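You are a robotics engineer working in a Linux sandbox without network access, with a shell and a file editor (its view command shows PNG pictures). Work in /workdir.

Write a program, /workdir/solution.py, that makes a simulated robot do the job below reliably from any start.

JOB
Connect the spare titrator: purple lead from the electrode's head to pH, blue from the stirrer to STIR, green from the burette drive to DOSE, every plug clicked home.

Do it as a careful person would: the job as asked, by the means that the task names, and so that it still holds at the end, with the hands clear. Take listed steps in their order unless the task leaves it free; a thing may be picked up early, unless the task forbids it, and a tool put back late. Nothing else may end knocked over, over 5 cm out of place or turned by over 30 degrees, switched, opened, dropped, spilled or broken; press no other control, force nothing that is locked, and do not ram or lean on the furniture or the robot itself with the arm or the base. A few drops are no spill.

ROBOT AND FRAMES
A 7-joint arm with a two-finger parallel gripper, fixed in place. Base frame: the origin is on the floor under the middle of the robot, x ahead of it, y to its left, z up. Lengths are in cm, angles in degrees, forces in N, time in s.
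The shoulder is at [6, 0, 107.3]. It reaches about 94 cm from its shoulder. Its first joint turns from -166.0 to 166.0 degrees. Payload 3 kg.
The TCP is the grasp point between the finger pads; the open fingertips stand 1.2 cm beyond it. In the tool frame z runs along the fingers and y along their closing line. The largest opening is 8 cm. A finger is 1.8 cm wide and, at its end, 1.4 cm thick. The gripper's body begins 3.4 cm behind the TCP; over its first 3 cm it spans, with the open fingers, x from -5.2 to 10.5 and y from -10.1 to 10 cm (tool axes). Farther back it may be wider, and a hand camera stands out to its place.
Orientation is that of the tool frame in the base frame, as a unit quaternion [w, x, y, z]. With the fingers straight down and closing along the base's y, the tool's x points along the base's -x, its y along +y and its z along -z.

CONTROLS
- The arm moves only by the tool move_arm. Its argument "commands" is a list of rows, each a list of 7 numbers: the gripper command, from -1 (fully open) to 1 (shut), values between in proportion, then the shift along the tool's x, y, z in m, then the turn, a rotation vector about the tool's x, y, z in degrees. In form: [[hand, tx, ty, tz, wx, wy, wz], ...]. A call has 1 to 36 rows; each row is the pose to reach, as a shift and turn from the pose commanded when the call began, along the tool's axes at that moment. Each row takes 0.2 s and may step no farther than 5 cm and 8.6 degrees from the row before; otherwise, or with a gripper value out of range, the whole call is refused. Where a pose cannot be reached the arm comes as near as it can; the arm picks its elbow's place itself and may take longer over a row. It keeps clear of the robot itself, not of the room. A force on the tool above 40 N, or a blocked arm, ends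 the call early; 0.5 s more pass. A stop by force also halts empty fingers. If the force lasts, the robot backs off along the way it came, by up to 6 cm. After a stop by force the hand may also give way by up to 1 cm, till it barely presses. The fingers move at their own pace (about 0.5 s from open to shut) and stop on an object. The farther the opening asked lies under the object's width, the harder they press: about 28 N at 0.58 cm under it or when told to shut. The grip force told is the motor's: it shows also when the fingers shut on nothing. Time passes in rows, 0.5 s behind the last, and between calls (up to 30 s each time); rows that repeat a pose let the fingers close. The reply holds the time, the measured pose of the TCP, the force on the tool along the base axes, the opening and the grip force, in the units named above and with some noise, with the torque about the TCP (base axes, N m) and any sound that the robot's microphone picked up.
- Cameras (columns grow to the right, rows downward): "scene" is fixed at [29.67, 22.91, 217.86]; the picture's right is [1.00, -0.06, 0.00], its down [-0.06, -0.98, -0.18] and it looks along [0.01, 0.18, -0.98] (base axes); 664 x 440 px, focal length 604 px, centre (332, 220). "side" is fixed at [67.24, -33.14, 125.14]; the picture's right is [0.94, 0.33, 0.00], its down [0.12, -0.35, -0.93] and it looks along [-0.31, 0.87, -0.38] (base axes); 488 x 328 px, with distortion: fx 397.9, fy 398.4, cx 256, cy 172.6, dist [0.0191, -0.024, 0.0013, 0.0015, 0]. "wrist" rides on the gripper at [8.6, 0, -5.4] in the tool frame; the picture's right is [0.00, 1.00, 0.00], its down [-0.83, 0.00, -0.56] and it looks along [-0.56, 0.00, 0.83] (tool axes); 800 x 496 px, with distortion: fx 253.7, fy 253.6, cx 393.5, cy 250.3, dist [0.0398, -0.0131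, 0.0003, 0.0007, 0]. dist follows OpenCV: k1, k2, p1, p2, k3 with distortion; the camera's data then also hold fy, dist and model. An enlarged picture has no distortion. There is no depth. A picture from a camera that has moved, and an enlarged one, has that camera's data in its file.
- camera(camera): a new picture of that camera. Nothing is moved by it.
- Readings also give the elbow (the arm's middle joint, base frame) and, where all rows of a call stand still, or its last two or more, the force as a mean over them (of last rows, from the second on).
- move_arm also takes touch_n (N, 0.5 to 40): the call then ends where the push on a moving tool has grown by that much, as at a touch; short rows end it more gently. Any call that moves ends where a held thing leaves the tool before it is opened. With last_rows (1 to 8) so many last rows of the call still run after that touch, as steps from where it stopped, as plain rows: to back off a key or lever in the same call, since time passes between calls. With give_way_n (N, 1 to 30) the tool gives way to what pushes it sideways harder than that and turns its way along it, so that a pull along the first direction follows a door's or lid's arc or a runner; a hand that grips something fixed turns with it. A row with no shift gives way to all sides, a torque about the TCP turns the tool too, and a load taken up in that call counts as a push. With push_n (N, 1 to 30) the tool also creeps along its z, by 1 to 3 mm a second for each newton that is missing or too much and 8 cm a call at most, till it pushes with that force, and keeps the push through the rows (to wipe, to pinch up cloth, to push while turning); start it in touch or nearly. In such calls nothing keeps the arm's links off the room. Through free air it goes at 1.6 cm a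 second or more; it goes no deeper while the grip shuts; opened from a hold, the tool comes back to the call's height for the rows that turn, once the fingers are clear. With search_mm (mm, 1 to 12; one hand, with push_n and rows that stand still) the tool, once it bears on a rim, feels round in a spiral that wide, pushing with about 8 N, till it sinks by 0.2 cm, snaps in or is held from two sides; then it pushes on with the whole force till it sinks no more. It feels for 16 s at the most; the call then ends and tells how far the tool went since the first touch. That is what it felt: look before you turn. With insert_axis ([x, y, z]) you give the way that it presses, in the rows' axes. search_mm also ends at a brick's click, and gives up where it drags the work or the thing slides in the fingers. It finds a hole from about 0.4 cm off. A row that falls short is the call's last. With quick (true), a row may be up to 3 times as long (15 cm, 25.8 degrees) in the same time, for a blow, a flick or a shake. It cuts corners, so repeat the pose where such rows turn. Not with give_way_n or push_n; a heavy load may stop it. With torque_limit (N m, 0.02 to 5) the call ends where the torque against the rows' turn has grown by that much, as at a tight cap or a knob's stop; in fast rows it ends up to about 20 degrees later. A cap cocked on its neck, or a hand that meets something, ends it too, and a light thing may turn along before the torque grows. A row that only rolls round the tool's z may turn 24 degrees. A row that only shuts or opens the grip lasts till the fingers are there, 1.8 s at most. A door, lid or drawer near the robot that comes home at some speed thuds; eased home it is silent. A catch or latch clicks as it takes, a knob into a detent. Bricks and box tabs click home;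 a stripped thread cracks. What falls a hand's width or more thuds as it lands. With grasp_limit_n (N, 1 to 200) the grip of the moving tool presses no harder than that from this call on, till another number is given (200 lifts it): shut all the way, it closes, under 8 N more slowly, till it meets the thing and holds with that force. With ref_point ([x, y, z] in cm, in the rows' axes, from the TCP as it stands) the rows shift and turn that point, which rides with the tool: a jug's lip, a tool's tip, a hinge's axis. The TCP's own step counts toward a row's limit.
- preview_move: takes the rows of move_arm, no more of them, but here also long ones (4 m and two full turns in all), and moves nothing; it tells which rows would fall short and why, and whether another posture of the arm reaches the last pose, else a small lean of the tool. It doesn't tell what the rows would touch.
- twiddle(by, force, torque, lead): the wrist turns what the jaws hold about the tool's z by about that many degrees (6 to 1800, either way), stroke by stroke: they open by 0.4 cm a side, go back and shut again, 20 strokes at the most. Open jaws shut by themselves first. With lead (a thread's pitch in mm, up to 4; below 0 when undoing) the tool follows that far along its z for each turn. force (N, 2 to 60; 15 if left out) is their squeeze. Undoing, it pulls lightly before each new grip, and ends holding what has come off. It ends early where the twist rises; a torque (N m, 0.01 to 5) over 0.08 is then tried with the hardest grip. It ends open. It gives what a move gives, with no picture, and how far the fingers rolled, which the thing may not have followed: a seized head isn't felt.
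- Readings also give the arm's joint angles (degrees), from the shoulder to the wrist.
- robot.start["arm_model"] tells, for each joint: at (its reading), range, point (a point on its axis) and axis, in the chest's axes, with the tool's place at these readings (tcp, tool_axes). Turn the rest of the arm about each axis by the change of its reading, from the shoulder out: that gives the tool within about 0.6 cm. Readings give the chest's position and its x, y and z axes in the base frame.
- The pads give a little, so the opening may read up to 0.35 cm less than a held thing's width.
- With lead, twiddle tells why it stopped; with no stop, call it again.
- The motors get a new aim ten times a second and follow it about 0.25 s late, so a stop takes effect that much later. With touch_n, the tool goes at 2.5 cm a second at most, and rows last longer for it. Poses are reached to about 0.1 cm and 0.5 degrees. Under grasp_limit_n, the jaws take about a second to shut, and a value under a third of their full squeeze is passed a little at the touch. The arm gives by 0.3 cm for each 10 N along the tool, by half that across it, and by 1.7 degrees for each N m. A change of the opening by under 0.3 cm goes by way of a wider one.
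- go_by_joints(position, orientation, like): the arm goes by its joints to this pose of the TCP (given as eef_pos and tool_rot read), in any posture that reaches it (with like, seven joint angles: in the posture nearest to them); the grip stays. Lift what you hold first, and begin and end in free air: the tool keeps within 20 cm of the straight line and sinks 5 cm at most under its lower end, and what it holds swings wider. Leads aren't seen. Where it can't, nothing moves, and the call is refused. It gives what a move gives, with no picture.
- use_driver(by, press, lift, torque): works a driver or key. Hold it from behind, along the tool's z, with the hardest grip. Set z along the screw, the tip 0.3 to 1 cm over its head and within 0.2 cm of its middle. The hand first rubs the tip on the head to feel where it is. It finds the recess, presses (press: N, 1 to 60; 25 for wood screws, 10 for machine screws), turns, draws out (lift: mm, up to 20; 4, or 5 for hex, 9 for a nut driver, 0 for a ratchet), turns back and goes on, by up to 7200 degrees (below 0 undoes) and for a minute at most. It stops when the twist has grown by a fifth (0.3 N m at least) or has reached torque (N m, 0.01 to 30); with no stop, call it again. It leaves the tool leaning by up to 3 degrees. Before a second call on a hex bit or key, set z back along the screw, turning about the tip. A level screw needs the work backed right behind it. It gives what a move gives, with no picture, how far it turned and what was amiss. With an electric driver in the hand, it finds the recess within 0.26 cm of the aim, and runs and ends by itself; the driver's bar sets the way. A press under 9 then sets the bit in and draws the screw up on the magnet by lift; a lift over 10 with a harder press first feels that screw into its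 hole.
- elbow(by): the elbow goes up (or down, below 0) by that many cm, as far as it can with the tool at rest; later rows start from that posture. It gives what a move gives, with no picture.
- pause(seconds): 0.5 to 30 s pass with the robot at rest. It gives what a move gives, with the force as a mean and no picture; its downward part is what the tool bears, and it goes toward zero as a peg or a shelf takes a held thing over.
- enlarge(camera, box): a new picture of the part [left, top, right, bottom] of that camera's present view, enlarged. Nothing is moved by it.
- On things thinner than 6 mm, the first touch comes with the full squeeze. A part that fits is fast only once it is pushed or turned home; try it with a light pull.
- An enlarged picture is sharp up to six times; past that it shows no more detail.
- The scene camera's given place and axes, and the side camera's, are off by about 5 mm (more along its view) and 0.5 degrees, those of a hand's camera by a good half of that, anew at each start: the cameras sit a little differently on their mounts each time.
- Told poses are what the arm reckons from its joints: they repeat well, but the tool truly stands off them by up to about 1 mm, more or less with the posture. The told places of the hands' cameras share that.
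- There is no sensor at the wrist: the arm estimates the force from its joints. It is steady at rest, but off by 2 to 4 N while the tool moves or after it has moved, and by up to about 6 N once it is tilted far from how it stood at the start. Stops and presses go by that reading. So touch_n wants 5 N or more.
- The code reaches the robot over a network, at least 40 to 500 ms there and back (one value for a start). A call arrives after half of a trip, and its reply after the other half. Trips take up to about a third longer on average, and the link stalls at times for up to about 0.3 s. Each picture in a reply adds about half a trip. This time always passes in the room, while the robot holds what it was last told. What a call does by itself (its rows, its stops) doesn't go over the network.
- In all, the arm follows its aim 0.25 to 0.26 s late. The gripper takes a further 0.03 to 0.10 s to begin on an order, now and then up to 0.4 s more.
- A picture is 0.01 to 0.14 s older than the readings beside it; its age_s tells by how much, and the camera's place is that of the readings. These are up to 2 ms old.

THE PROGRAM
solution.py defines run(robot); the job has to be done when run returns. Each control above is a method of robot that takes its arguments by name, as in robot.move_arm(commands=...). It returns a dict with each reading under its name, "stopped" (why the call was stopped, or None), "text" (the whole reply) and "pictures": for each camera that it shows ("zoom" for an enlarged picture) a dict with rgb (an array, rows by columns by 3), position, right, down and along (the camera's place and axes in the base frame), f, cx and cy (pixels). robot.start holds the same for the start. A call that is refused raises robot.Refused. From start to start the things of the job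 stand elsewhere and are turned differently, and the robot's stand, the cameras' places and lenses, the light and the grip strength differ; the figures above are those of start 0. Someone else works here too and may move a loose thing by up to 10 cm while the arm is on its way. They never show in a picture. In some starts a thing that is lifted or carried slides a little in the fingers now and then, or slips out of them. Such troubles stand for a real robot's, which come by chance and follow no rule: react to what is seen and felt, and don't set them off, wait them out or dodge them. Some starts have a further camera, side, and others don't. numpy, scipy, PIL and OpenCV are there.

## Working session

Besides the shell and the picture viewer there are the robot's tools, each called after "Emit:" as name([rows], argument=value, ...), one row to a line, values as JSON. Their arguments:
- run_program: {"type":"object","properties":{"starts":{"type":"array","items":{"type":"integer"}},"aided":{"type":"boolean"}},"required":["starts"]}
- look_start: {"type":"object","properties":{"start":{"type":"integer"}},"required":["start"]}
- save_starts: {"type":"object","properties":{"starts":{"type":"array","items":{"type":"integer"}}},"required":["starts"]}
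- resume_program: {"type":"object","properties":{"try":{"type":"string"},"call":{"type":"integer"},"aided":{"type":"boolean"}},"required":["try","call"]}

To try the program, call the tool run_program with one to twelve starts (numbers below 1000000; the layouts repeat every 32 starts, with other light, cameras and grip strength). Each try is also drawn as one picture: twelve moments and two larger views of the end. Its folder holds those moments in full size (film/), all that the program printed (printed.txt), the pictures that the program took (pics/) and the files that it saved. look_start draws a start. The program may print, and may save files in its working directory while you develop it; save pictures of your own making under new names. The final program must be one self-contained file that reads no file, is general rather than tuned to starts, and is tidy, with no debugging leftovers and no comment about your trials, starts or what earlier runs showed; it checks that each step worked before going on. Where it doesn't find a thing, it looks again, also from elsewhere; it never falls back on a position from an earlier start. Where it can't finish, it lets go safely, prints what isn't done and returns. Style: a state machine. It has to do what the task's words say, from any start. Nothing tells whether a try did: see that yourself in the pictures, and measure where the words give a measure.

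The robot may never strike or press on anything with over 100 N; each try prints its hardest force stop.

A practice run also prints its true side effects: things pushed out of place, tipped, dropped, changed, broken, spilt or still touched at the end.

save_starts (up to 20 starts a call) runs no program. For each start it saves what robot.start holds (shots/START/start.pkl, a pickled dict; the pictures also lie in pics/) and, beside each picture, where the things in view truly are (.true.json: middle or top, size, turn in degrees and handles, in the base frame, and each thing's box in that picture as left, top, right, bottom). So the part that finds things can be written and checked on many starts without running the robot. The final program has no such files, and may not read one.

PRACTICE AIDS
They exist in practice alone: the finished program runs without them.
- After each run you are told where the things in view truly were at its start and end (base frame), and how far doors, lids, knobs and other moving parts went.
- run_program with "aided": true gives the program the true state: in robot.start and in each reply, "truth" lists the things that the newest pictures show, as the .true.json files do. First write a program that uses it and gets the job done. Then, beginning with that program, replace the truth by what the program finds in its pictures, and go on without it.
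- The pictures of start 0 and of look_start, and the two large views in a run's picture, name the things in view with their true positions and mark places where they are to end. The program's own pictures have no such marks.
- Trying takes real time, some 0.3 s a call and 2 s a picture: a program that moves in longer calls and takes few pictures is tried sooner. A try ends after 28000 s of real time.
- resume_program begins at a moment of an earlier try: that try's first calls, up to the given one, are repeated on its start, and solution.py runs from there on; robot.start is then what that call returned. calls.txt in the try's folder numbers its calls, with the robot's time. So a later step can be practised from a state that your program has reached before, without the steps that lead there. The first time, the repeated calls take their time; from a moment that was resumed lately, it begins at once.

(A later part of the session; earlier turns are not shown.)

Emit:
run_program(starts=[224,225,226,228,229,231,233,234])

```text
start 224: the program ran to its end; ended at 284 s after 194 calls; force stops 0; side effects: none; picture: runs/063_start224/film.png
truly, at the start (base frame, cm): green lead middle [39.6, 42.4, 74.3]; green plug middle [22.2, 56.5, 74.6], turned 50.0 degrees; green plug middle [56.8, 27.9, 74.6], turned -130.0 degrees; blue lead middle [33.4, 53.9, 74.3]; blue plug middle [18.0, 70.3, 74.7], turned 47.0 degrees; blue plug middle [48.7, 37.3, 74.7], turned -137.0 degrees; purple lead middle [35.6, 51.5, 74.4]; purple plug middle [15.6, 65.4, 74.7], turned 46.0 degrees; purple plug middle [55.8, 37.7, 74.7], turned -125.0 degrees; white flask middle [62.0, 7.2, 74.9], turned -37.0 degrees
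truly, at the end (base frame, cm): green lead middle [44.7, 38.1, 76.4]; green plug middle [47.9, 49.3, 79.0], turned -45.0 degrees; green plug middle [60.3, 37.0, 79.0], turned -45.0 degrees; blue lead middle [31.6, 52.2, 76.5]; blue plug middle [28.6, 68.9, 79.0], turned -45.0 degrees; blue plug middle [44.5, 53.0, 79.0], turned -45.0 degrees; purple lead middle [33.8, 64.7, 86.6]; purple plug middle [33.4, 73.7, 94.5], turned -163.0 degrees; purple plug middle [40.8, 56.4, 79.0], turned -45.0 degrees; green case middle [67.4, 13.7, 74.8], turned -51.0 degrees; tin middle [73.4, 19.7, 74.8], turned -30.0 degrees
truly, parts that move: mailer left inner wall turns from 90 (shut) to 0 (open) degrees: 0 at the start, 0 to 0 on the way, 0 at the end; mailer left wall top turns from 90 (shut) to 0 (open) degrees: 0 at the start, 0 to 0 on the way, 0 at the end; mailer left outer wall turns from 90 (shut) to 0 (open) degrees: 0 at the start, 0 to 0 on the way, 0 at the end; mailer left back ear turns from 90 (shut) to 0 (open) degrees: 0 at the start, 0 to 0 on the way, 0 at the end
 | pH@15 mvb@26 rakp@33 OK | head@59 OK | rrer@82 mvb@93 OK | STIR@118 OK | rive@138 OK | DOSE@160 OK END cpu 25 MB 426 plugged [1, 1, 1, 1, 1, 1]

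start 225: the program ran to its end; ended at 268 s after 194 calls; force stops 0; side effects: none; picture: runs/063_start225/film.png
truly, at the start (base frame, cm): green lead middle [29.4, 43.1, 74.3]; green plug middle [12.5, 57.9, 74.6], turned 48.0 degrees; green plug middle [46.0, 27.9, 74.6], turned -132.0 degrees; blue lead middle [27.7, 56.7, 74.3]; blue plug middle [12.3, 73.2, 74.7], turned 41.0 degrees; blue plug middle [41.2, 38.8, 74.7], turned -154.0 degrees; purple lead middle [33.4, 41.7, 74.5]; purple plug middle [18.2, 59.5, 74.7], turned 17.0 degrees; purple plug middle [53.1, 27.9, 74.7], turned -129.0 degrees
truly, at the end (base frame, cm): green lead middle [37.7, 38.0, 76.4]; green plug middle [40.8, 49.3, 79.0], turned -45.0 degrees; green plug middle [53.2, 36.9, 79.0], turned -46.0 degrees; blue lead middle [24.6, 52.1, 76.5]; blue plug middle [21.6, 68.9, 79.0], turned -45.0 degrees; blue plug middle [37.5, 53.0, 79.0], turned -44.0 degrees; purple lead middle [26.1, 66.1, 85.4]; purple plug middle [26.4, 73.8, 94.5], turned 21.0 degrees; purple plug middle [33.8, 56.4, 79.0], turned -45.0 degrees; green case middle [60.3, 13.6, 74.8], turned -51.0 degrees; tin middle [66.3, 19.7, 74.8], turned -30.0 degrees
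truly, parts that move: mailer left inner wall turns from 90 (shut) to 0 (open) degrees: 0 at the start, 0 to 0 on the way, 0 at the end; mailer left wall top turns from 90 (shut) to 0 (open) degrees: 0 at the start, 0 to 0 on the way, 0 at the end; mailer left outer wall turns from 90 (shut) to 0 (open) degrees: 0 at the start, 0 to 0 on the way, 0 at the end; mailer left back ear turns from 90 (shut) to 0 (open) degrees: 0 at the start, 0 to 0 on the way, 0 at the end; mailer left front ear turns from 90 (shut) to 0 (open) degrees: -0 at the start, -0 to -0 on the way, -0 at the end
 | pH@15 mvp@26 OK | head@52 OK | rrer@75 rakb@77 mvb@93 OK | STIR@118 OK | rive@139 OK | DOSE@160 OK END cpu 24 MB 426 plugged [1, 1, 1, 1, 1, 1]

start 226: the program ran to its end; ended at 514 s after 272 calls; force stops 0; side effects: none; picture: runs/063_start226/film.png
truly, at the start (base frame, cm): green lead middle [33.6, 40.7, 74.3]; green plug middle [17.8, 56.7, 74.6], turned 44.0 degrees; green plug middle [49.0, 24.4, 74.6], turned -136.0 degrees; blue lead middle [36.4, 50.7, 74.4]; blue plug middle [24.8, 70.0, 74.7], turned 36.0 degrees; blue plug middle [41.8, 29.4, 74.7], turned -180.0 degrees; purple lead middle [39.6, 45.4, 74.3]; purple plug middle [23.7, 64.0, 74.7], turned 40.0 degrees; purple plug middle [55.0, 26.4, 74.7], turned -141.0 degrees; square titrant bottle middle [11.2, 79.8, 78.4], turned -45.0 degrees; head thumb nut middle [4.4, 74.5, 74.8], turned -45.0 degrees
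truly, at the end (base frame, cm): green lead middle [46.2, 35.0, 76.5]; green plug middle [47.9, 49.3, 79.0], turned -45.0 degrees; green plug middle [60.3, 36.9, 79.0], turned -45.0 degrees; blue lead middle [30.3, 55.3, 77.1]; blue plug middle [28.6, 69.0, 79.0], turned 135.0 degrees; blue plug middle [44.5, 53.0, 79.0], turned 135.0 degrees; purple lead middle [32.6, 63.4, 83.9]; purple plug middle [33.4, 73.7, 94.5], turned 32.0 degrees; purple plug middle [40.8, 56.4, 78.9], turned -45.0 degrees; green case middle [67.4, 13.7, 74.8], turned -51.0 degrees; tin middle [73.4, 19.7, 74.8], turned -30.0 degrees
truly, parts that move: mailer left inner wall turns from 90 (shut) to 0 (open) degrees: 0 at the start, 0 to 0 on the way, 0 at the end; mailer left wall top turns from 90 (shut) to 0 (open) degrees: 0 at the start, 0 to 0 on the way, 0 at the end; mailer left outer wall turns from 90 (shut) to 0 (open) degrees: 0 at the start, 0 to 0 on the way, 0 at the end; mailer left front ear turns from 90 (shut) to 0 (open) degrees: -0 at the start, -0 to -0 on the way, -0 at the end; mailer left back ear turns from 90 (shut) to 0 (open) degrees: 0 at the start, 0 to 0 on the way, 0 at the end
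 | pH@15 mvb@26 mvg@41 OK | head@66 OK | rrer@90 rakb@92 rakb@99 rakb@106 rakb@113 rakb@120 rakb@127 rakb@134 OK | STIR@159 OK | rive@180 OK | DOSE@201 loc mea gra lif car aim putg@214 layg@214 OK ins che che che che regp@251 ins(#255 touch) rel che END cpu 39 MB 426 plugged [1, 1, 1, 1, 1, 1]

start 228: the program ran to its end; ended at 244 s after 180 calls; force stops 0; side effects: none; picture: runs/063_start228/film.png
truly, at the start (base frame, cm): green lead middle [38.4, 34.0, 74.3]; green plug middle [21.8, 49.1, 74.6], turned 47.0 degrees; green plug middle [54.7, 18.5, 74.6], turned -133.0 degrees; blue lead middle [32.7, 52.3, 74.3]; blue plug middle [19.3, 70.6, 74.7], turned 35.0 degrees; blue plug middle [45.7, 33.7, 74.7], turned -145.0 degrees; purple lead middle [42.9, 41.1, 74.3]; purple plug middle [27.1, 59.7, 74.7], turned 40.0 degrees; purple plug middle [58.4, 22.1, 74.7], turned -140.0 degrees
truly, at the end (base frame, cm): green lead middle [44.7, 31.0, 76.4]; green plug middle [47.9, 42.2, 79.0], turned -45.0 degrees; green plug middle [60.3, 29.9, 79.0], turned -46.0 degrees; blue lead middle [31.7, 45.1, 76.5]; blue plug middle [28.6, 61.9, 79.0], turned -45.0 degrees; blue plug middle [44.6, 45.9, 79.0], turned -45.0 degrees; purple lead middle [33.2, 58.6, 85.5]; purple plug middle [33.4, 66.7, 94.5], turned 37.0 degrees; purple plug middle [40.8, 49.3, 78.9], turned -45.0 degrees; green case middle [67.4, 6.6, 74.8], turned -51.0 degrees; tin middle [73.4, 12.6, 74.8], turned -30.0 degrees
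truly, parts that move: mailer left inner wall turns from 90 (shut) to 0 (open) degrees: 0 at the start, 0 to 0 on the way, 0 at the end; mailer left wall top turns from 90 (shut) to 0 (open) degrees: 0 at the start, 0 to 0 on the way, 0 at the end; mailer left outer wall turns from 90 (shut) to 0 (open) degrees: 0 at the start, 0 to 0 on the way, 0 at the end; mailer left back ear turns from 90 (shut) to 0 (open) degrees: 0 at the start, 0 to 0 on the way, 0 at the end; mailer left front ear turns from 90 (shut) to 0 (open) degrees: -0 at the start, -0 to -0 on the way, -0 at the end
 | pH@15 rakp@17 rakg@24 OK | head@51 OK | rrer@75 rakb@77 OK | STIR@104 OK | rive@125 OK | DOSE@146 OK END cpu 23 MB 426 plugged [1, 1, 1, 1, 1, 1]

start 229: the program ran to its end; ended at 273 s after 192 calls; force stops 0; side effects: none; picture: runs/063_start229/film.png
truly, at the start (base frame, cm): green lead middle [36.6, 28.1, 74.3]; green plug middle [20.1, 43.3, 74.7], turned 47.0 degrees; green plug middle [52.9, 12.7, 74.6], turned -133.0 degrees; blue lead middle [26.9, 37.2, 74.3]; blue plug middle [13.0, 55.2, 74.7], turned 37.0 degrees; blue plug middle [40.4, 19.0, 74.7], turned -143.0 degrees; purple lead middle [33.4, 46.5, 74.3]; purple plug middle [16.4, 64.1, 74.7], turned 43.0 degrees; purple plug middle [50.1, 28.6, 74.7], turned -137.0 degrees; white flask middle [58.5, -3.5, 74.9], turned -37.0 degrees; green case middle [63.9, 3.0, 74.8], turned -51.0 degrees; tin middle [69.9, 9.1, 74.8], turned -30.0 degrees; mailer left inner wall middle [74.2, -5.9, 74.1], turned to 0.0 degrees (shut 90.0, open 0.0); mailer left wall top middle [76.9, -8.6, 74.1], turned to 0.0 degrees (shut 90.0, open 0.0)
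truly, at the end (base frame, cm): green lead middle [41.2, 27.6, 76.4]; green plug middle [44.4, 38.7, 79.0], turned -45.0 degrees; green plug middle [56.7, 26.3, 79.0], turned -45.0 degrees; blue lead middle [27.9, 41.6, 76.4]; blue plug middle [25.1, 58.3, 79.0], turned -45.0 degrees; blue plug middle [41.0, 42.4, 79.0], turned -44.0 degrees; purple lead middle [30.2, 53.8, 86.3]; purple plug middle [29.9, 63.1, 94.5], turned -153.0 degrees; purple plug middle [37.3, 45.8, 79.0], turned -45.0 degrees; green case middle [63.9, 3.0, 74.8], turned -51.0 degrees; tin middle [69.9, 9.1, 74.8], turned -30.0 degrees
truly, parts that move: mailer left inner wall turns from 90 (shut) to 0 (open) degrees: 0 at the start, 0 to 0 on the way, 0 at the end; mailer left wall top turns from 90 (shut) to 0 (open) degrees: 0 at the start, 0 to 0 on the way, 0 at the end; mailer left outer wall turns from 90 (shut) to 0 (open) degrees: 0 at the start, 0 to 0 on the way, 0 at the end; mailer left front ear turns from 90 (shut) to 0 (open) degrees: -0 at the start, -0 to -0 on the way, -0 at the end; mailer left back ear turns from 90 (shut) to 0 (open) degrees: 0 at the start, 0 to 0 on the way, 0 at the end
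 | pH@15 rakp@17 mvp@33 OK | head@58 mvp@69 OK | rrer@97 OK | STIR@117 OK | rive@138 OK | DOSE@159 OK END cpu 24 MB 426 plugged [1, 1, 1, 1, 1, 1]

start 231: the program ran to its end; ended at 327 s after 214 calls; force stops 0; side effects: none; picture: runs/063_start231/film.png
truly, at the start (base frame, cm): green lead middle [43.7, 39.0, 74.3]; green plug middle [27.2, 54.3, 74.6], turned 47.0 degrees; green plug middle [59.8, 23.4, 74.6], turned -134.0 degrees; blue lead middle [42.1, 59.6, 74.3]; blue plug middle [25.1, 74.2, 74.7], turned 52.0 degrees; blue plug middle [59.9, 45.8, 74.7], turned -127.0 degrees; purple lead middle [51.4, 50.1, 74.4]; purple plug middle [29.8, 59.2, 74.7], turned 84.0 degrees; purple plug middle [69.4, 33.9, 74.7], turned -134.0 degrees
truly, at the end (base frame, cm): green lead middle [52.4, 36.2, 76.4]; green plug middle [54.9, 49.3, 78.9], turned -45.0 degrees; green plug middle [67.4, 36.9, 79.0], turned -45.0 degrees; blue lead middle [41.3, 51.7, 78.0]; blue plug middle [35.7, 68.9, 79.0], turned -43.0 degrees; blue plug middle [51.6, 53.0, 79.0], turned -44.0 degrees; purple lead middle [40.8, 66.0, 86.0]; purple plug middle [40.5, 73.8, 94.5], turned -89.0 degrees; purple plug middle [47.9, 56.4, 78.9], turned -45.0 degrees; green case middle [74.5, 13.6, 74.8], turned -51.0 degrees; tin middle [80.5, 19.7, 74.8], turned -30.0 degrees
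truly, parts that move: mailer left inner wall turns from 90 (shut) to 0 (open) degrees: 0 at the start, 0 to 0 on the way, 0 at the end; mailer left wall top turns from 90 (shut) to 0 (open) degrees: 0 at the start, 0 to 0 on the way, 0 at the end; mailer left outer wall turns from 90 (shut) to 0 (open) degrees: 0 at the start, 0 to 0 on the way, 0 at the end; mailer left back ear turns from 90 (shut) to 0 (open) degrees: 0 at the start, 0 to 0 on the way, 0 at the end; mailer left front ear turns from 90 (shut) to 0 (open) degrees: -0 at the start, -0 to -0 on the way, -0 at the end
 | pH@15 rakp@17 rakp@24 mvp@40 OK | head@66 OK | rrer@89 mvb@99 OK | STIR@124 rakb@126 rakb@133 OK | rive@160 OK | DOSE@181 loc mea gra lif car aim ins(feel;snap) rel che END cpu 29 MB 426 plugged [1, 1, 1, 1, 1, 1]

start 233: the program ran to its end; ended at 261 s after 186 calls; force stops 0; side effects: none; picture: runs/063_start233/film.png
truly, at the start (base frame, cm): green lead middle [43.1, 52.2, 74.3]; green plug middle [26.5, 67.3, 74.6], turned 45.0 degrees; green plug middle [59.9, 37.4, 74.6], turned -133.0 degrees; blue lead middle [46.3, 42.3, 74.3]; blue plug middle [26.8, 54.0, 74.7], turned 54.0 degrees; blue plug middle [65.5, 30.1, 74.7], turned -123.0 degrees; purple lead middle [45.0, 41.8, 74.4]; purple plug middle [30.1, 61.0, 74.7], turned 44.0 degrees; purple plug middle [60.4, 22.9, 74.7], turned -133.0 degrees; white flask middle [65.6, 3.6, 74.9], turned -37.0 degrees
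truly, at the end (base frame, cm): green lead middle [48.3, 34.6, 76.4]; green plug middle [51.4, 45.8, 79.0], turned -45.0 degrees; green plug middle [63.8, 33.4, 79.0], turned -45.0 degrees; blue lead middle [35.1, 48.6, 76.5]; blue plug middle [32.2, 65.4, 79.0], turned -45.0 degrees; blue plug middle [48.1, 49.5, 79.0], turned -45.0 degrees; purple lead middle [36.7, 62.5, 85.3]; purple plug middle [37.0, 70.2, 94.5], turned 13.0 degrees; purple plug middle [44.4, 52.9, 79.0], turned -45.0 degrees; green case middle [70.9, 10.1, 74.8], turned -51.0 degrees; tin middle [76.9, 16.1, 74.8], turned -30.0 degrees
truly, parts that move: mailer left inner wall turns from 90 (shut) to 0 (open) degrees: 0 at the start, 0 to 0 on the way, 0 at the end; mailer left wall top turns from 90 (shut) to 0 (open) degrees: 0 at the start, 0 to 0 on the way, 0 at the end; mailer left outer wall turns from 90 (shut) to 0 (open) degrees: 0 at the start, 0 to 0 on the way, 0 at the end; mailer left back ear turns from 90 (shut) to 0 (open) degrees: 0 at the start, 0 to 0 on the way, 0 at the end; mailer left front ear turns from 90 (shut) to 0 (open) degrees: -0 at the start, -0 to -0 on the way, -0 at the end
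 | pH@15 OK | head@35 OK | rrer@59 OK | STIR@79 OK | rive@100 rakg@102 OK | DOSE@129 mvg@140 loc mea gra lif car aim ins(#161 touch) bac car aim INS rel che END cpu 23 MB 426 plugged [1, 1, 1, 1, 1, 1]

start 234: the program ran to its end; ended at 254 s after 179 calls; force stops 0; side effects: none; picture: runs/063_start234/film.png
truly, at the start (base frame, cm): green lead middle [49.7, 3.9, 74.3]; green plug middle [47.7, 26.3, 74.6], turned 5.0 degrees; green plug middle [51.3, -18.5, 74.6], turned -175.0 degrees; blue lead middle [55.4, 18.9, 74.3]; blue plug middle [55.1, 41.5, 74.7], turned 0.0 degrees; blue plug middle [55.3, -3.8, 74.7], turned -180.0 degrees; purple lead middle [59.1, 7.3, 74.3]; purple plug middle [58.1, 31.8, 74.7], turned 2.0 degrees; purple plug middle [59.5, -17.1, 74.7], turned -178.0 degrees
truly, at the end (base frame, cm): green lead middle [53.7, 0.4, 76.4]; green plug middle [63.7, 6.0, 79.1], turned -90.0 degrees; green plug middle [63.7, -11.5, 79.0], turned -90.0 degrees; blue lead middle [54.2, 19.6, 76.5]; blue plug middle [64.0, 33.5, 79.0], turned -90.0 degrees; blue plug middle [64.0, 11.0, 79.0], turned -90.0 degrees; purple lead middle [65.7, 28.2, 85.6]; purple plug middle [70.8, 33.5, 94.5], turned -72.0 degrees; purple plug middle [63.8, 16.0, 78.9], turned -90.0 degrees; green case middle [52.3, -33.0, 74.8], turned -96.0 degrees
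truly, parts that move: mailer left inner wall turns from 90 (shut) to 0 (open) degrees: 0 at the start, 0 to 0 on the way, 0 at the end; mailer left wall top turns from 90 (shut) to 0 (open) degrees: 0 at the start, 0 to 0 on the way, 0 at the end; mailer left outer wall turns from 90 (shut) to 0 (open) degrees: 0 at the start, 0 to 0 on the way, 0 at the end; mailer left back ear turns from 90 (shut) to 0 (open) degrees: 0 at the start, 0 to 0 on the way, 0 at the end; mailer left front ear turns from 90 (shut) to 0 (open) degrees: -0 at the start, -0 to -0 on the way, -0 at the end
 | pH@15 rakp@17 OK | head@44 OK | rrer@68 mvb@79 OK | STIR@105 OK | rive@126 loc mea gra lif car aim ins(#141 touch;feel;snap) rel che | DOSE@146 loc mea gra lif car aim ins(feel;snap) rel che END cpu 25 MB 426 plugged [1, 1, 1, 1, 1, 1]
```

```bash
cd /workdir && ls && wc -l src/*.py && cat dev/mk.sh && diff -r src old/src_062 && echo same
```

```text
__pycache__
dev
old
pics
runs
shots
solution.py
src
start0
view
  101 src/10_base.py
  168 src/20_view.py
   48 src/30_pads.py
  100 src/40_sockets.py
  228 src/50_plugs.py
  217 src/60_bench.py
  310 src/65_hand.py
  117 src/70_arm.py
  513 src/80_job.py
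 1802 total
#!/bin/bash
# usage: mk.sh ['extra python']
cd /workdir; cat src/[1-8]*.py dev/trace.py > solution.py; echo "$1" >> solution.py; python3 -m py_compile solution.py && date
same
```

```bash
cd /workdir && dev/mk.sh && cat src/10_base.py src/20_view.py src/30_pads.py src/40_sockets.py
```

```text
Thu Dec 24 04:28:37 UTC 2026
"""Connects the titrator's three leads, working from the hand camera alone.

The job is a state machine (class Job):

    search -> survey -> choose                      find and measure the devices and their six sockets
    choose -> locate -> measure -> grasp -> lift    find the next socket's plug and take it
    lift -> carry -> aim -> insert -> release       push it in until it clicks
    release -> choose -> check (-> regrip)          see that it leaves no gap
    choose -> inspect -> finish -> report           look at all plugs once more and take the hand away

    rake, tow, put_down, lay_down -> locate         move a plug that the hand can't take as it lies
    fumble, unwind -> locate                        begin anew after a failed grasp, or in another posture
    back_off -> carry, put_down                     draw back a plug that didn't go in

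Lengths are in cm, angles in degrees, forces in N.
"""
import itertools
from collections import namedtuple
from contextlib import suppress
from functools import cached_property, lru_cache, partial

import cv2
import numpy as np
from scipy.optimize import least_squares
from scipy.spatial.transform import Rotation

UP = np.array([0.0, 0.0, 1.0])
HUES = {"purple": (265, 335), "blue": (195, 240), "green": (95, 160)}


# ---------------------------------------------------------------- geometry

def unit(vector):
    return np.asarray(vector, float) / np.linalg.norm(vector)


def wrap(angle):
    return (angle + 180.0) % 360.0 - 180.0


def heading_of(vector):
    return float(np.degrees(np.arctan2(vector[1], vector[0])))


def rotation(vector):
    return Rotation.from_rotvec(vector, degrees=True).as_matrix()


def rotation_vector(matrix):
    return Rotation.from_matrix(matrix).as_rotvec(degrees=True)


def level_axes(heading, dip=0.0, roll=0.0):
    """Axes with x along a heading (dipping by dip), y to its left and z on top."""
    return Rotation.from_euler("ZYX", [heading, dip, roll], degrees=True).as_matrix()


def hand_axes(lean):
    """The tool's axes in those of a held plug: camera behind, hand leaning back by lean."""
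    return rotation([0, 180 - lean, 0])


def lean_of(hand):
    return float(np.degrees(np.arctan2(-hand.R[2, 0], -hand.R[2, 2])))


class Pose:
    """A place and three axes (the columns of R)."""

    def __init__(self, p, R=None):
        self.p = np.array(p, float)
        self.R = np.eye(3) if R is None else np.array(R, float)

    def __call__(self, points):
        return np.asarray(points, float) @ self.R.T + self.p

    def __mul__(self, other):
        return Pose(self(other.p), self.R @ other.R)

    def inverse(self):
        return Pose(-self.p @ self.R, self.R.T)

    def local(self, points):
        return (np.asarray(points, float) - self.p) @ self.R

    def shifted(self, vector):
        return Pose(self.p + vector, self.R)

    def nudged(self, step):
        """Shifted by step[:3] and turned by step[3:], both in its own axes."""
        return self * Pose(step[:3], rotation(step[3:]))

    @property
    def heading(self):
        return heading_of(self.R[:, 0])

    @property
    def dip(self):
        return float(np.degrees(np.arcsin(-self.R[2, 0])))


# ---------------------------------------------------------------- pictures

class Optics:
    """What is learnt about the hand camera: its true seat on the mount and its colour cast."""

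    def __init__(self):
        self.seat = np.zeros(6)
        self.gain = np.ones(3, np.float32)


class View:
    """A picture of the hand camera, with the pose and opening of the hand that took it."""

    def __init__(self, picture, tool, opening, optics):
        self.raw, self.tool, self.opening, self.optics = picture["rgb"], tool, opening, optics
        axes = np.column_stack([picture["right"], picture["down"], picture["along"]])
        self.told = Pose(picture["position"], axes)
        self.focal = np.array([picture["f"], picture.get("fy", picture["f"])], float)
        self.centre = np.array([picture["cx"], picture["cy"]], float) - 0.5
        self.dist = np.array(picture.get("dist", np.zeros(5)), float)
        self.size = np.array(self.raw.shape[1::-1])

    @property
    def camera(self):
        return self.told.nudged(self.optics.seat)

    def project(self, points):
        """Pixels of base frame points; those behind the camera land far outside."""
        q = self.camera.local(points)
        x, y = (np.clip(q[..., i] / np.maximum(q[..., 2], 1e-3), -2.2, 2.2) for i in (0, 1))
        k1, k2, p1, p2, k3 = self.dist
        r2 = x * x + y * y
        s = np.minimum(r2, 4.0)
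        radial = 1 + s * (k1 + s * (k2 + s * k3))
        bent = np.stack([x * radial + 2 * p1 * x * y + p2 * (r2 + 2 * x * x),
                         y * radial + 2 * p2 * x * y + p1 * (r2 + 2 * y * y)], axis=-1)
        return np.where(q[..., 2:] > 0.1, bent * self.focal + self.centre, -1e4)

    def rays(self, pixels):
        flat = ((np.asarray(pixels, float) - self.centre) / self.focal).reshape(-1, 1, 2)
        flat = cv2.undistortPoints(flat, np.eye(3), self.dist).reshape(-1, 2)
        rays = np.column_stack([flat, np.ones(len(flat))]) @ self.camera.R.T
        return rays / np.linalg.norm(rays, axis=1, keepdims=True)

    def on_plane(self, pixels, point, normal=UP):
        rays, eye = self.rays(pixels), self.camera.p
        return eye + rays * (np.dot(point - eye, normal) / (rays @ normal))[:, None]

    def shows(self, pixels, border=2):
        return np.all((pixels >= border) & (pixels <= self.size - 1 - border), axis=-1)

    def scale(self, point):
        """Pixels to the cm at a point."""
        return self.focal[0] / max(self.camera.local(point)[2], 1.0)

    @cached_property
    def rgb(self):
        return cv2.GaussianBlur(self.raw.astype(np.float32), (0, 0), 0.7) * self.optics.gain

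    @cached_property
    def dark(self):
        return -self.rgb.mean(axis=2)

    @cached_property
    def hsv(self):
        return cv2.cvtColor(self.rgb / 255, cv2.COLOR_RGB2HSV)

    @cached_property
    def masks(self):
        """For each lead, 1 where a pixel has its colour."""
        hue, saturation, value = cv2.split(self.hsv)
        vivid = (saturation > 0.3) & (saturation * value > 0.05)
        return {colour: (vivid & (hue > low) & (hue < high)).astype(np.float32) for colour, (low, high) in HUES.items()}

    @cached_property
    def tints(self):
        """For each lead, how strongly a pixel leans toward its colour."""
        r, g, b = cv2.split(self.rgb)
        return {"purple": np.minimum(r, b) - g, "green": g - np.maximum(r, b), "blue": np.minimum(b - r, b + g - 2 * r)}

    def purity(self, colour):
        """From 0 to 1, how surely a pixel has a lead's colour, in light or shade."""
        share = self.tints[colour] / (12 - self.dark)
        return np.clip((share / max(np.percentile(share, 98), 0.3) - 0.08) / 0.35, 0, 1).astype(np.float32)


def sample(image, pixels):
    """The image's values at an array of pixels."""
    grid = np.asarray(pixels, np.float32)
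    rows = grid.reshape(len(grid), -1, 2)
    values = cv2.remap(image, rows, None, cv2.INTER_LINEAR, borderMode=cv2.BORDER_REPLICATE)
    return values.reshape(grid.shape[:-1] + image.shape[2:])


class Outline:
    """Points on the edges of a model, each with its edge's direction and a point on the inner side."""

    def __init__(self, points, tangents, inner):
        self.points, self.tangents = np.array(points, float), np.array(tangents, float)
        self.inner = np.broadcast_to(inner, self.points.shape).astype(float)

    @classmethod
    def of_segments(cls, segments, count):
        """From (start, end, inner point) triples."""
        share = ((np.arange(count) + 0.5) / count)[None, :, None]
        start, end, inner = np.array(segments, float).transpose(1, 0, 2)[:, :, None]
        points = start + share * (end - start)
        spread = lambda a: np.broadcast_to(a, points.shape).reshape(-1, 3)
        return cls(spread(points), spread(end - start), spread(inner))

    @classmethod
    def of_circle(cls, radius, count, x=0.0):
        """A circle round the model's x axis."""
        angle = np.linspace(0, 2 * np.pi, count, endpoint=False)
        rim = np.column_stack([0 * angle, np.cos(angle), np.sin(angle)])
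        return cls(radius * rim + [x, 0, 0], np.cross([1, 0, 0], rim), [x, 0, 0])

    def __add__(self, other):
        return Outline(*(np.vstack([getattr(self, name), getattr(other, name)])
                         for name in ("points", "tangents", "inner")))

    def only(self, keep):
        return Outline(self.points[keep], self.tangents[keep], self.inner[keep])

    def inside_out(self):
        return Outline(self.points, self.tangents, 1.1 * self.points - 0.1 * self.inner)

    def drawn(self, view, pose):
        """The points' pixels and the outward normals there."""
        pixels = view.project(pose(self.points))
        along = view.project(pose(self.points + 0.01 * self.tangents)) - pixels
        normals = along[:, ::-1] * [1, -1] / (np.linalg.norm(along, axis=1, keepdims=True) + 1e-9)
        outward = np.sum(normals * (pixels - view.project(pose(self.inner))), axis=1)
        return pixels, normals * np.where(outward < 0, -1, 1)[:, None]


class Match:
    """The steps down in a score image that lie within reach (pixels) of a model's outline."""

    def __init__(self, view, score, outline, pose, reach, least):
        pixels, normals = outline.drawn(view, pose)
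        steps = np.arange(-reach - 1.5, reach + 1.51, 0.5)
        profile = sample(score, pixels[:, None] + steps[None, :, None] * normals[:, None])
        drop, steps = profile[:, :-4] - profile[:, 4:], steps[2:-2]
        best = 1 + np.argmax((drop * (1 - 0.4 * (steps / (reach + 1)) ** 2))[:, 1:-1], axis=1)
        before, peak, after = (drop[np.arange(len(best)), best + i] for i in (-1, 0, 1))
        offset = steps[best] + np.clip(0.25 * (after - before) / (2 * peak - before - after + 1e-6), -0.5, 0.5)
        keep = (peak > least) & (peak >= np.maximum(before, after)) & view.shows(pixels)
        self.view, self.tried = view, len(pixels)
        self.points, self.normals = outline.points[keep], normals[keep]
        self.found = (pixels + offset[:, None] * normals)[keep]

    def misses(self, pose):
        return np.sum((self.view.project(pose(self.points)) - self.found) * self.normals, axis=1)

    def agreement(self, pose, within):
        """The share of the outline that lies on an edge of the picture."""
        return np.sum(np.abs(self.misses(pose)) < within) / max(self.tried, 1)


def solve(misses, start, prior):
    """Least squares that let stray edges go but keep to the prior (a function of the unknowns)."""
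    def residuals(x):
        m = misses(x)
        return np.concatenate([np.sign(m) * np.sqrt(np.log1p(m * m)), prior(x)])
    return least_squares(residuals, start, x_scale="jac", max_nfev=25).x


# ---------------------------------------------------------------- the hand camera's seat

SEAT_SPREAD = np.array([0.3, 0.3, 0.3, 0.2, 0.2, 0.3])
# Edges of a finger pad that the hand camera sees against something lighter,
# as tool x, distance from the pad's face, tool z.
PAD_EDGES = np.array([[[0.86, 0.2, 0.93], [0.86, 0.8, 0.93]],
                      [[-0.86, 0.15, -0.6], [-0.86, 0.7, -0.6]],
                      [[0.86, 0.925, -0.45], [0.86, 0.925, 0.75]],
                      [[-0.75, 0.8, -0.6], [0.75, 0.8, -0.6]],
                      [[-0.86, -0.025, -0.5], [-0.86, -0.025, -0.1]]])


def pad_outline(opening):
    segments = [np.vstack([edge, [0, 0.45, 0.3]]) + [0, opening / 2, 0] for edge in PAD_EDGES]
    return Outline.of_segments([s * [1, side, 1] for side in (-1, 1) for s in segments], 8)


def match_pads(view, reach):
    return Match(view, view.dark, pad_outline(view.opening), view.tool, reach, 12)


def learn_optics(view):
    """Finds the camera's shift from the open pads and its colour cast from the white fingers."""
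    optics = view.optics
    optics.seat = np.zeros(6)
    outline = pad_outline(view.opening)
    _, normals = outline.drawn(view, view.tool)
    shade = cv2.GaussianBlur(np.log(view.raw.mean(axis=2, dtype=np.float32) + 10), (0, 0), 1.2)
    shifts = np.array(list(itertools.product(np.arange(-1.2, 1.21, 0.08), repeat=3)))
    pixels = view.project(view.tool(outline.points)[None] - (shifts @ view.told.R.T)[:, None])
    contrast = sample(shade, pixels + 2.5 * normals) - sample(shade, pixels - 2.5 * normals)
    optics.seat[:3] = shifts[np.argmax(np.clip(contrast, -0.5, 0.5).sum(axis=1))]

    fingers = [[0.0, side * (view.opening / 2 + y), z] for side in (-1, 1)
               for y, z in ((1.2, -0.85), (1.45, -1.3), (1.7, -1.7))]
    white = np.median(sample(cv2.blur(view.raw, (5, 5)), view.project(view.tool(fingers))), axis=0)
    optics.gain = (white.mean() / white).astype(np.float32)

    for reach in (3, 1.5):
        match = match_pads(view, reach)

        def misses(seat):
            optics.seat = seat
            return match.misses(view.tool) / 0.4
        optics.seat = solve(misses, optics.seat, lambda seat: seat / SEAT_SPREAD)
    return match.agreement(view.tool, 1.0) > 0.5


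# ---------------------------------------------------------------- sockets
# A socket's pose has its origin in the mouth and x pointing into the hole.

RING_RADIUS = 1.415
SOCKET_PITCH = 5.0
SOCKET_HEIGHT = 5.0
RING = Outline.of_circle(RING_RADIUS, 48)
# For each device: the colours of the sockets on its face, and how far left of its middle they lie.
FACES = {"titrator": {"purple": SOCKET_PITCH, "blue": 0.0, "green": -SOCKET_PITCH},
         "stirrer": {"blue": 0.0},
         "drive": {"green": 0.0}}


def discs(view, colour):
    """The middles (pixels) and areas of the elliptic patches of a colour."""
    mask = cv2.morphologyEx(view.masks[colour].astype(np.uint8), cv2.MORPH_OPEN, np.ones((2, 2), np.uint8))
    found = []
    for contour in cv2.findContours(mask, cv2.RETR_EXTERNAL, cv2.CHAIN_APPROX_NONE)[0]:
        area = cv2.contourArea(contour)
        if area < 30 or len(contour) < 12:
            continue
        middle, (a, b), _ = cv2.fitEllipse(contour)
        if min(a, b) > 0.25 * max(a, b) and abs(area / (np.pi * a * b / 4) - 1) < 0.08:
            found.append((np.array(middle) - 0.5, area + len(contour) / 2))
    return found


def ring_misfit(view, socket, area):
    """How far a patch's area is from that of a socket's ring (as a logarithm)."""
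    drawn = cv2.contourArea(view.project(socket(RING.points)).astype(np.float32))
    return abs(np.log(area / max(drawn, 1e-3)))


def find_titrator(view):
    """The pose of the titrator's middle socket, from its row of three rings."""
    eye, best, least = view.camera.p, None, 1.0
    for row in itertools.product(*(discs(view, colour) for colour in FACES["titrator"])):
        rays = view.rays([middle for middle, _ in row])
        if np.any(rays[:, 2] > -0.05):
            continue
        left, middle, right = rays / -rays[:, 2:]
        depth = 2 * SOCKET_PITCH / max(np.linalg.norm(left - right), 1e-6)
        across = left - right
        pose = Pose(eye + depth * middle, level_axes(np.degrees(np.arctan2(-across[0], across[1]))))
        if pose.local(eye)[0] > -5 or np.linalg.norm(pose.p[:2]) > 110:
            continue
        misfit = depth * np.linalg.norm((left + right) / 2 - middle) + max(
            ring_misfit(view, pose * Pose([0, y, 0]), area)
            for y, (_, area) in zip(FACES["titrator"].values(), row))
        if misfit < least:
            best, least = pose, misfit
    return best


def find_device(views, titrator, colour):
    """The pose of the single socket of a device that stands beside the titrator."""
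    best, least = None, 0.9
    for view in views:
        for middle, area in discs(view, colour):
            pose = Pose(view.on_plane([middle], titrator.p)[0], titrator.R)
            depth, side, _ = titrator.local(pose.p)
            misfit = ring_misfit(view, pose, area) + 0.15 * abs(depth)
            if abs(depth) < 7 and 13 < abs(side) < 36 and misfit < least:
                best, least = pose, misfit
    return best


def fit_faces(views, faces):
    """Fits the devices' poses and the camera's seat to the rings and pads in several views.

    Returns the poses, and for each device the number of views in which its rings were well seen.
    """
    optics, names = views[0].optics, list(faces)
    rings = [(name, colour, Pose([0, y, 0])) for name in names for colour, y in FACES[name].items()]
    pads = [match_pads(view, 2) for view in views if view.dist.any()]
    x = np.concatenate([optics.seat] + [[*faces[name].p, faces[name].heading] for name in names])
    start = x.copy()

    def poses(x):
        return {name: Pose(v[:3], level_axes(v[3])) for name, v in zip(names, x[6:].reshape(-1, 4))}

    def misses(x):
        optics.seat, now = x[:6], poses(x)
        return np.concatenate([m.misses(now[name] * ring) / (blur * m.view.scale(now[name].p))
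                               for name, ring, m in matches] + [m.misses(m.view.tool) / 0.4 for m in pads])

    for reach, blur in ((1.0, 0.3), (0.5, 0.1), (0.25, 0.04), (0.15, 0.03)):
        optics.seat, now, matches = x[:6], poses(x), []
        for view, (name, colour, ring) in itertools.product(views, rings):
            pixels = max(2.0, reach * view.scale(now[name].p))
            match = Match(view, view.tints[colour], RING, now[name] * ring, pixels, 3)
            if len(match.points) > 0.5 * match.tried:
                matches.append((name, ring, match))
        x = solve(misses, x, lambda x: np.concatenate([x[:6] / SEAT_SPREAD, (x - start)[6:] / 5]))
    optics.seat, now = x[:6], poses(x)
    seen = {name: {id(m.view) for n, ring, m in matches if n == name
                   and m.agreement(now[name] * ring, 0.12 * m.view.scale(now[name].p)) > 0.6} for name in names}
    return now, {name: len(ids) for name, ids in seen.items()}
```

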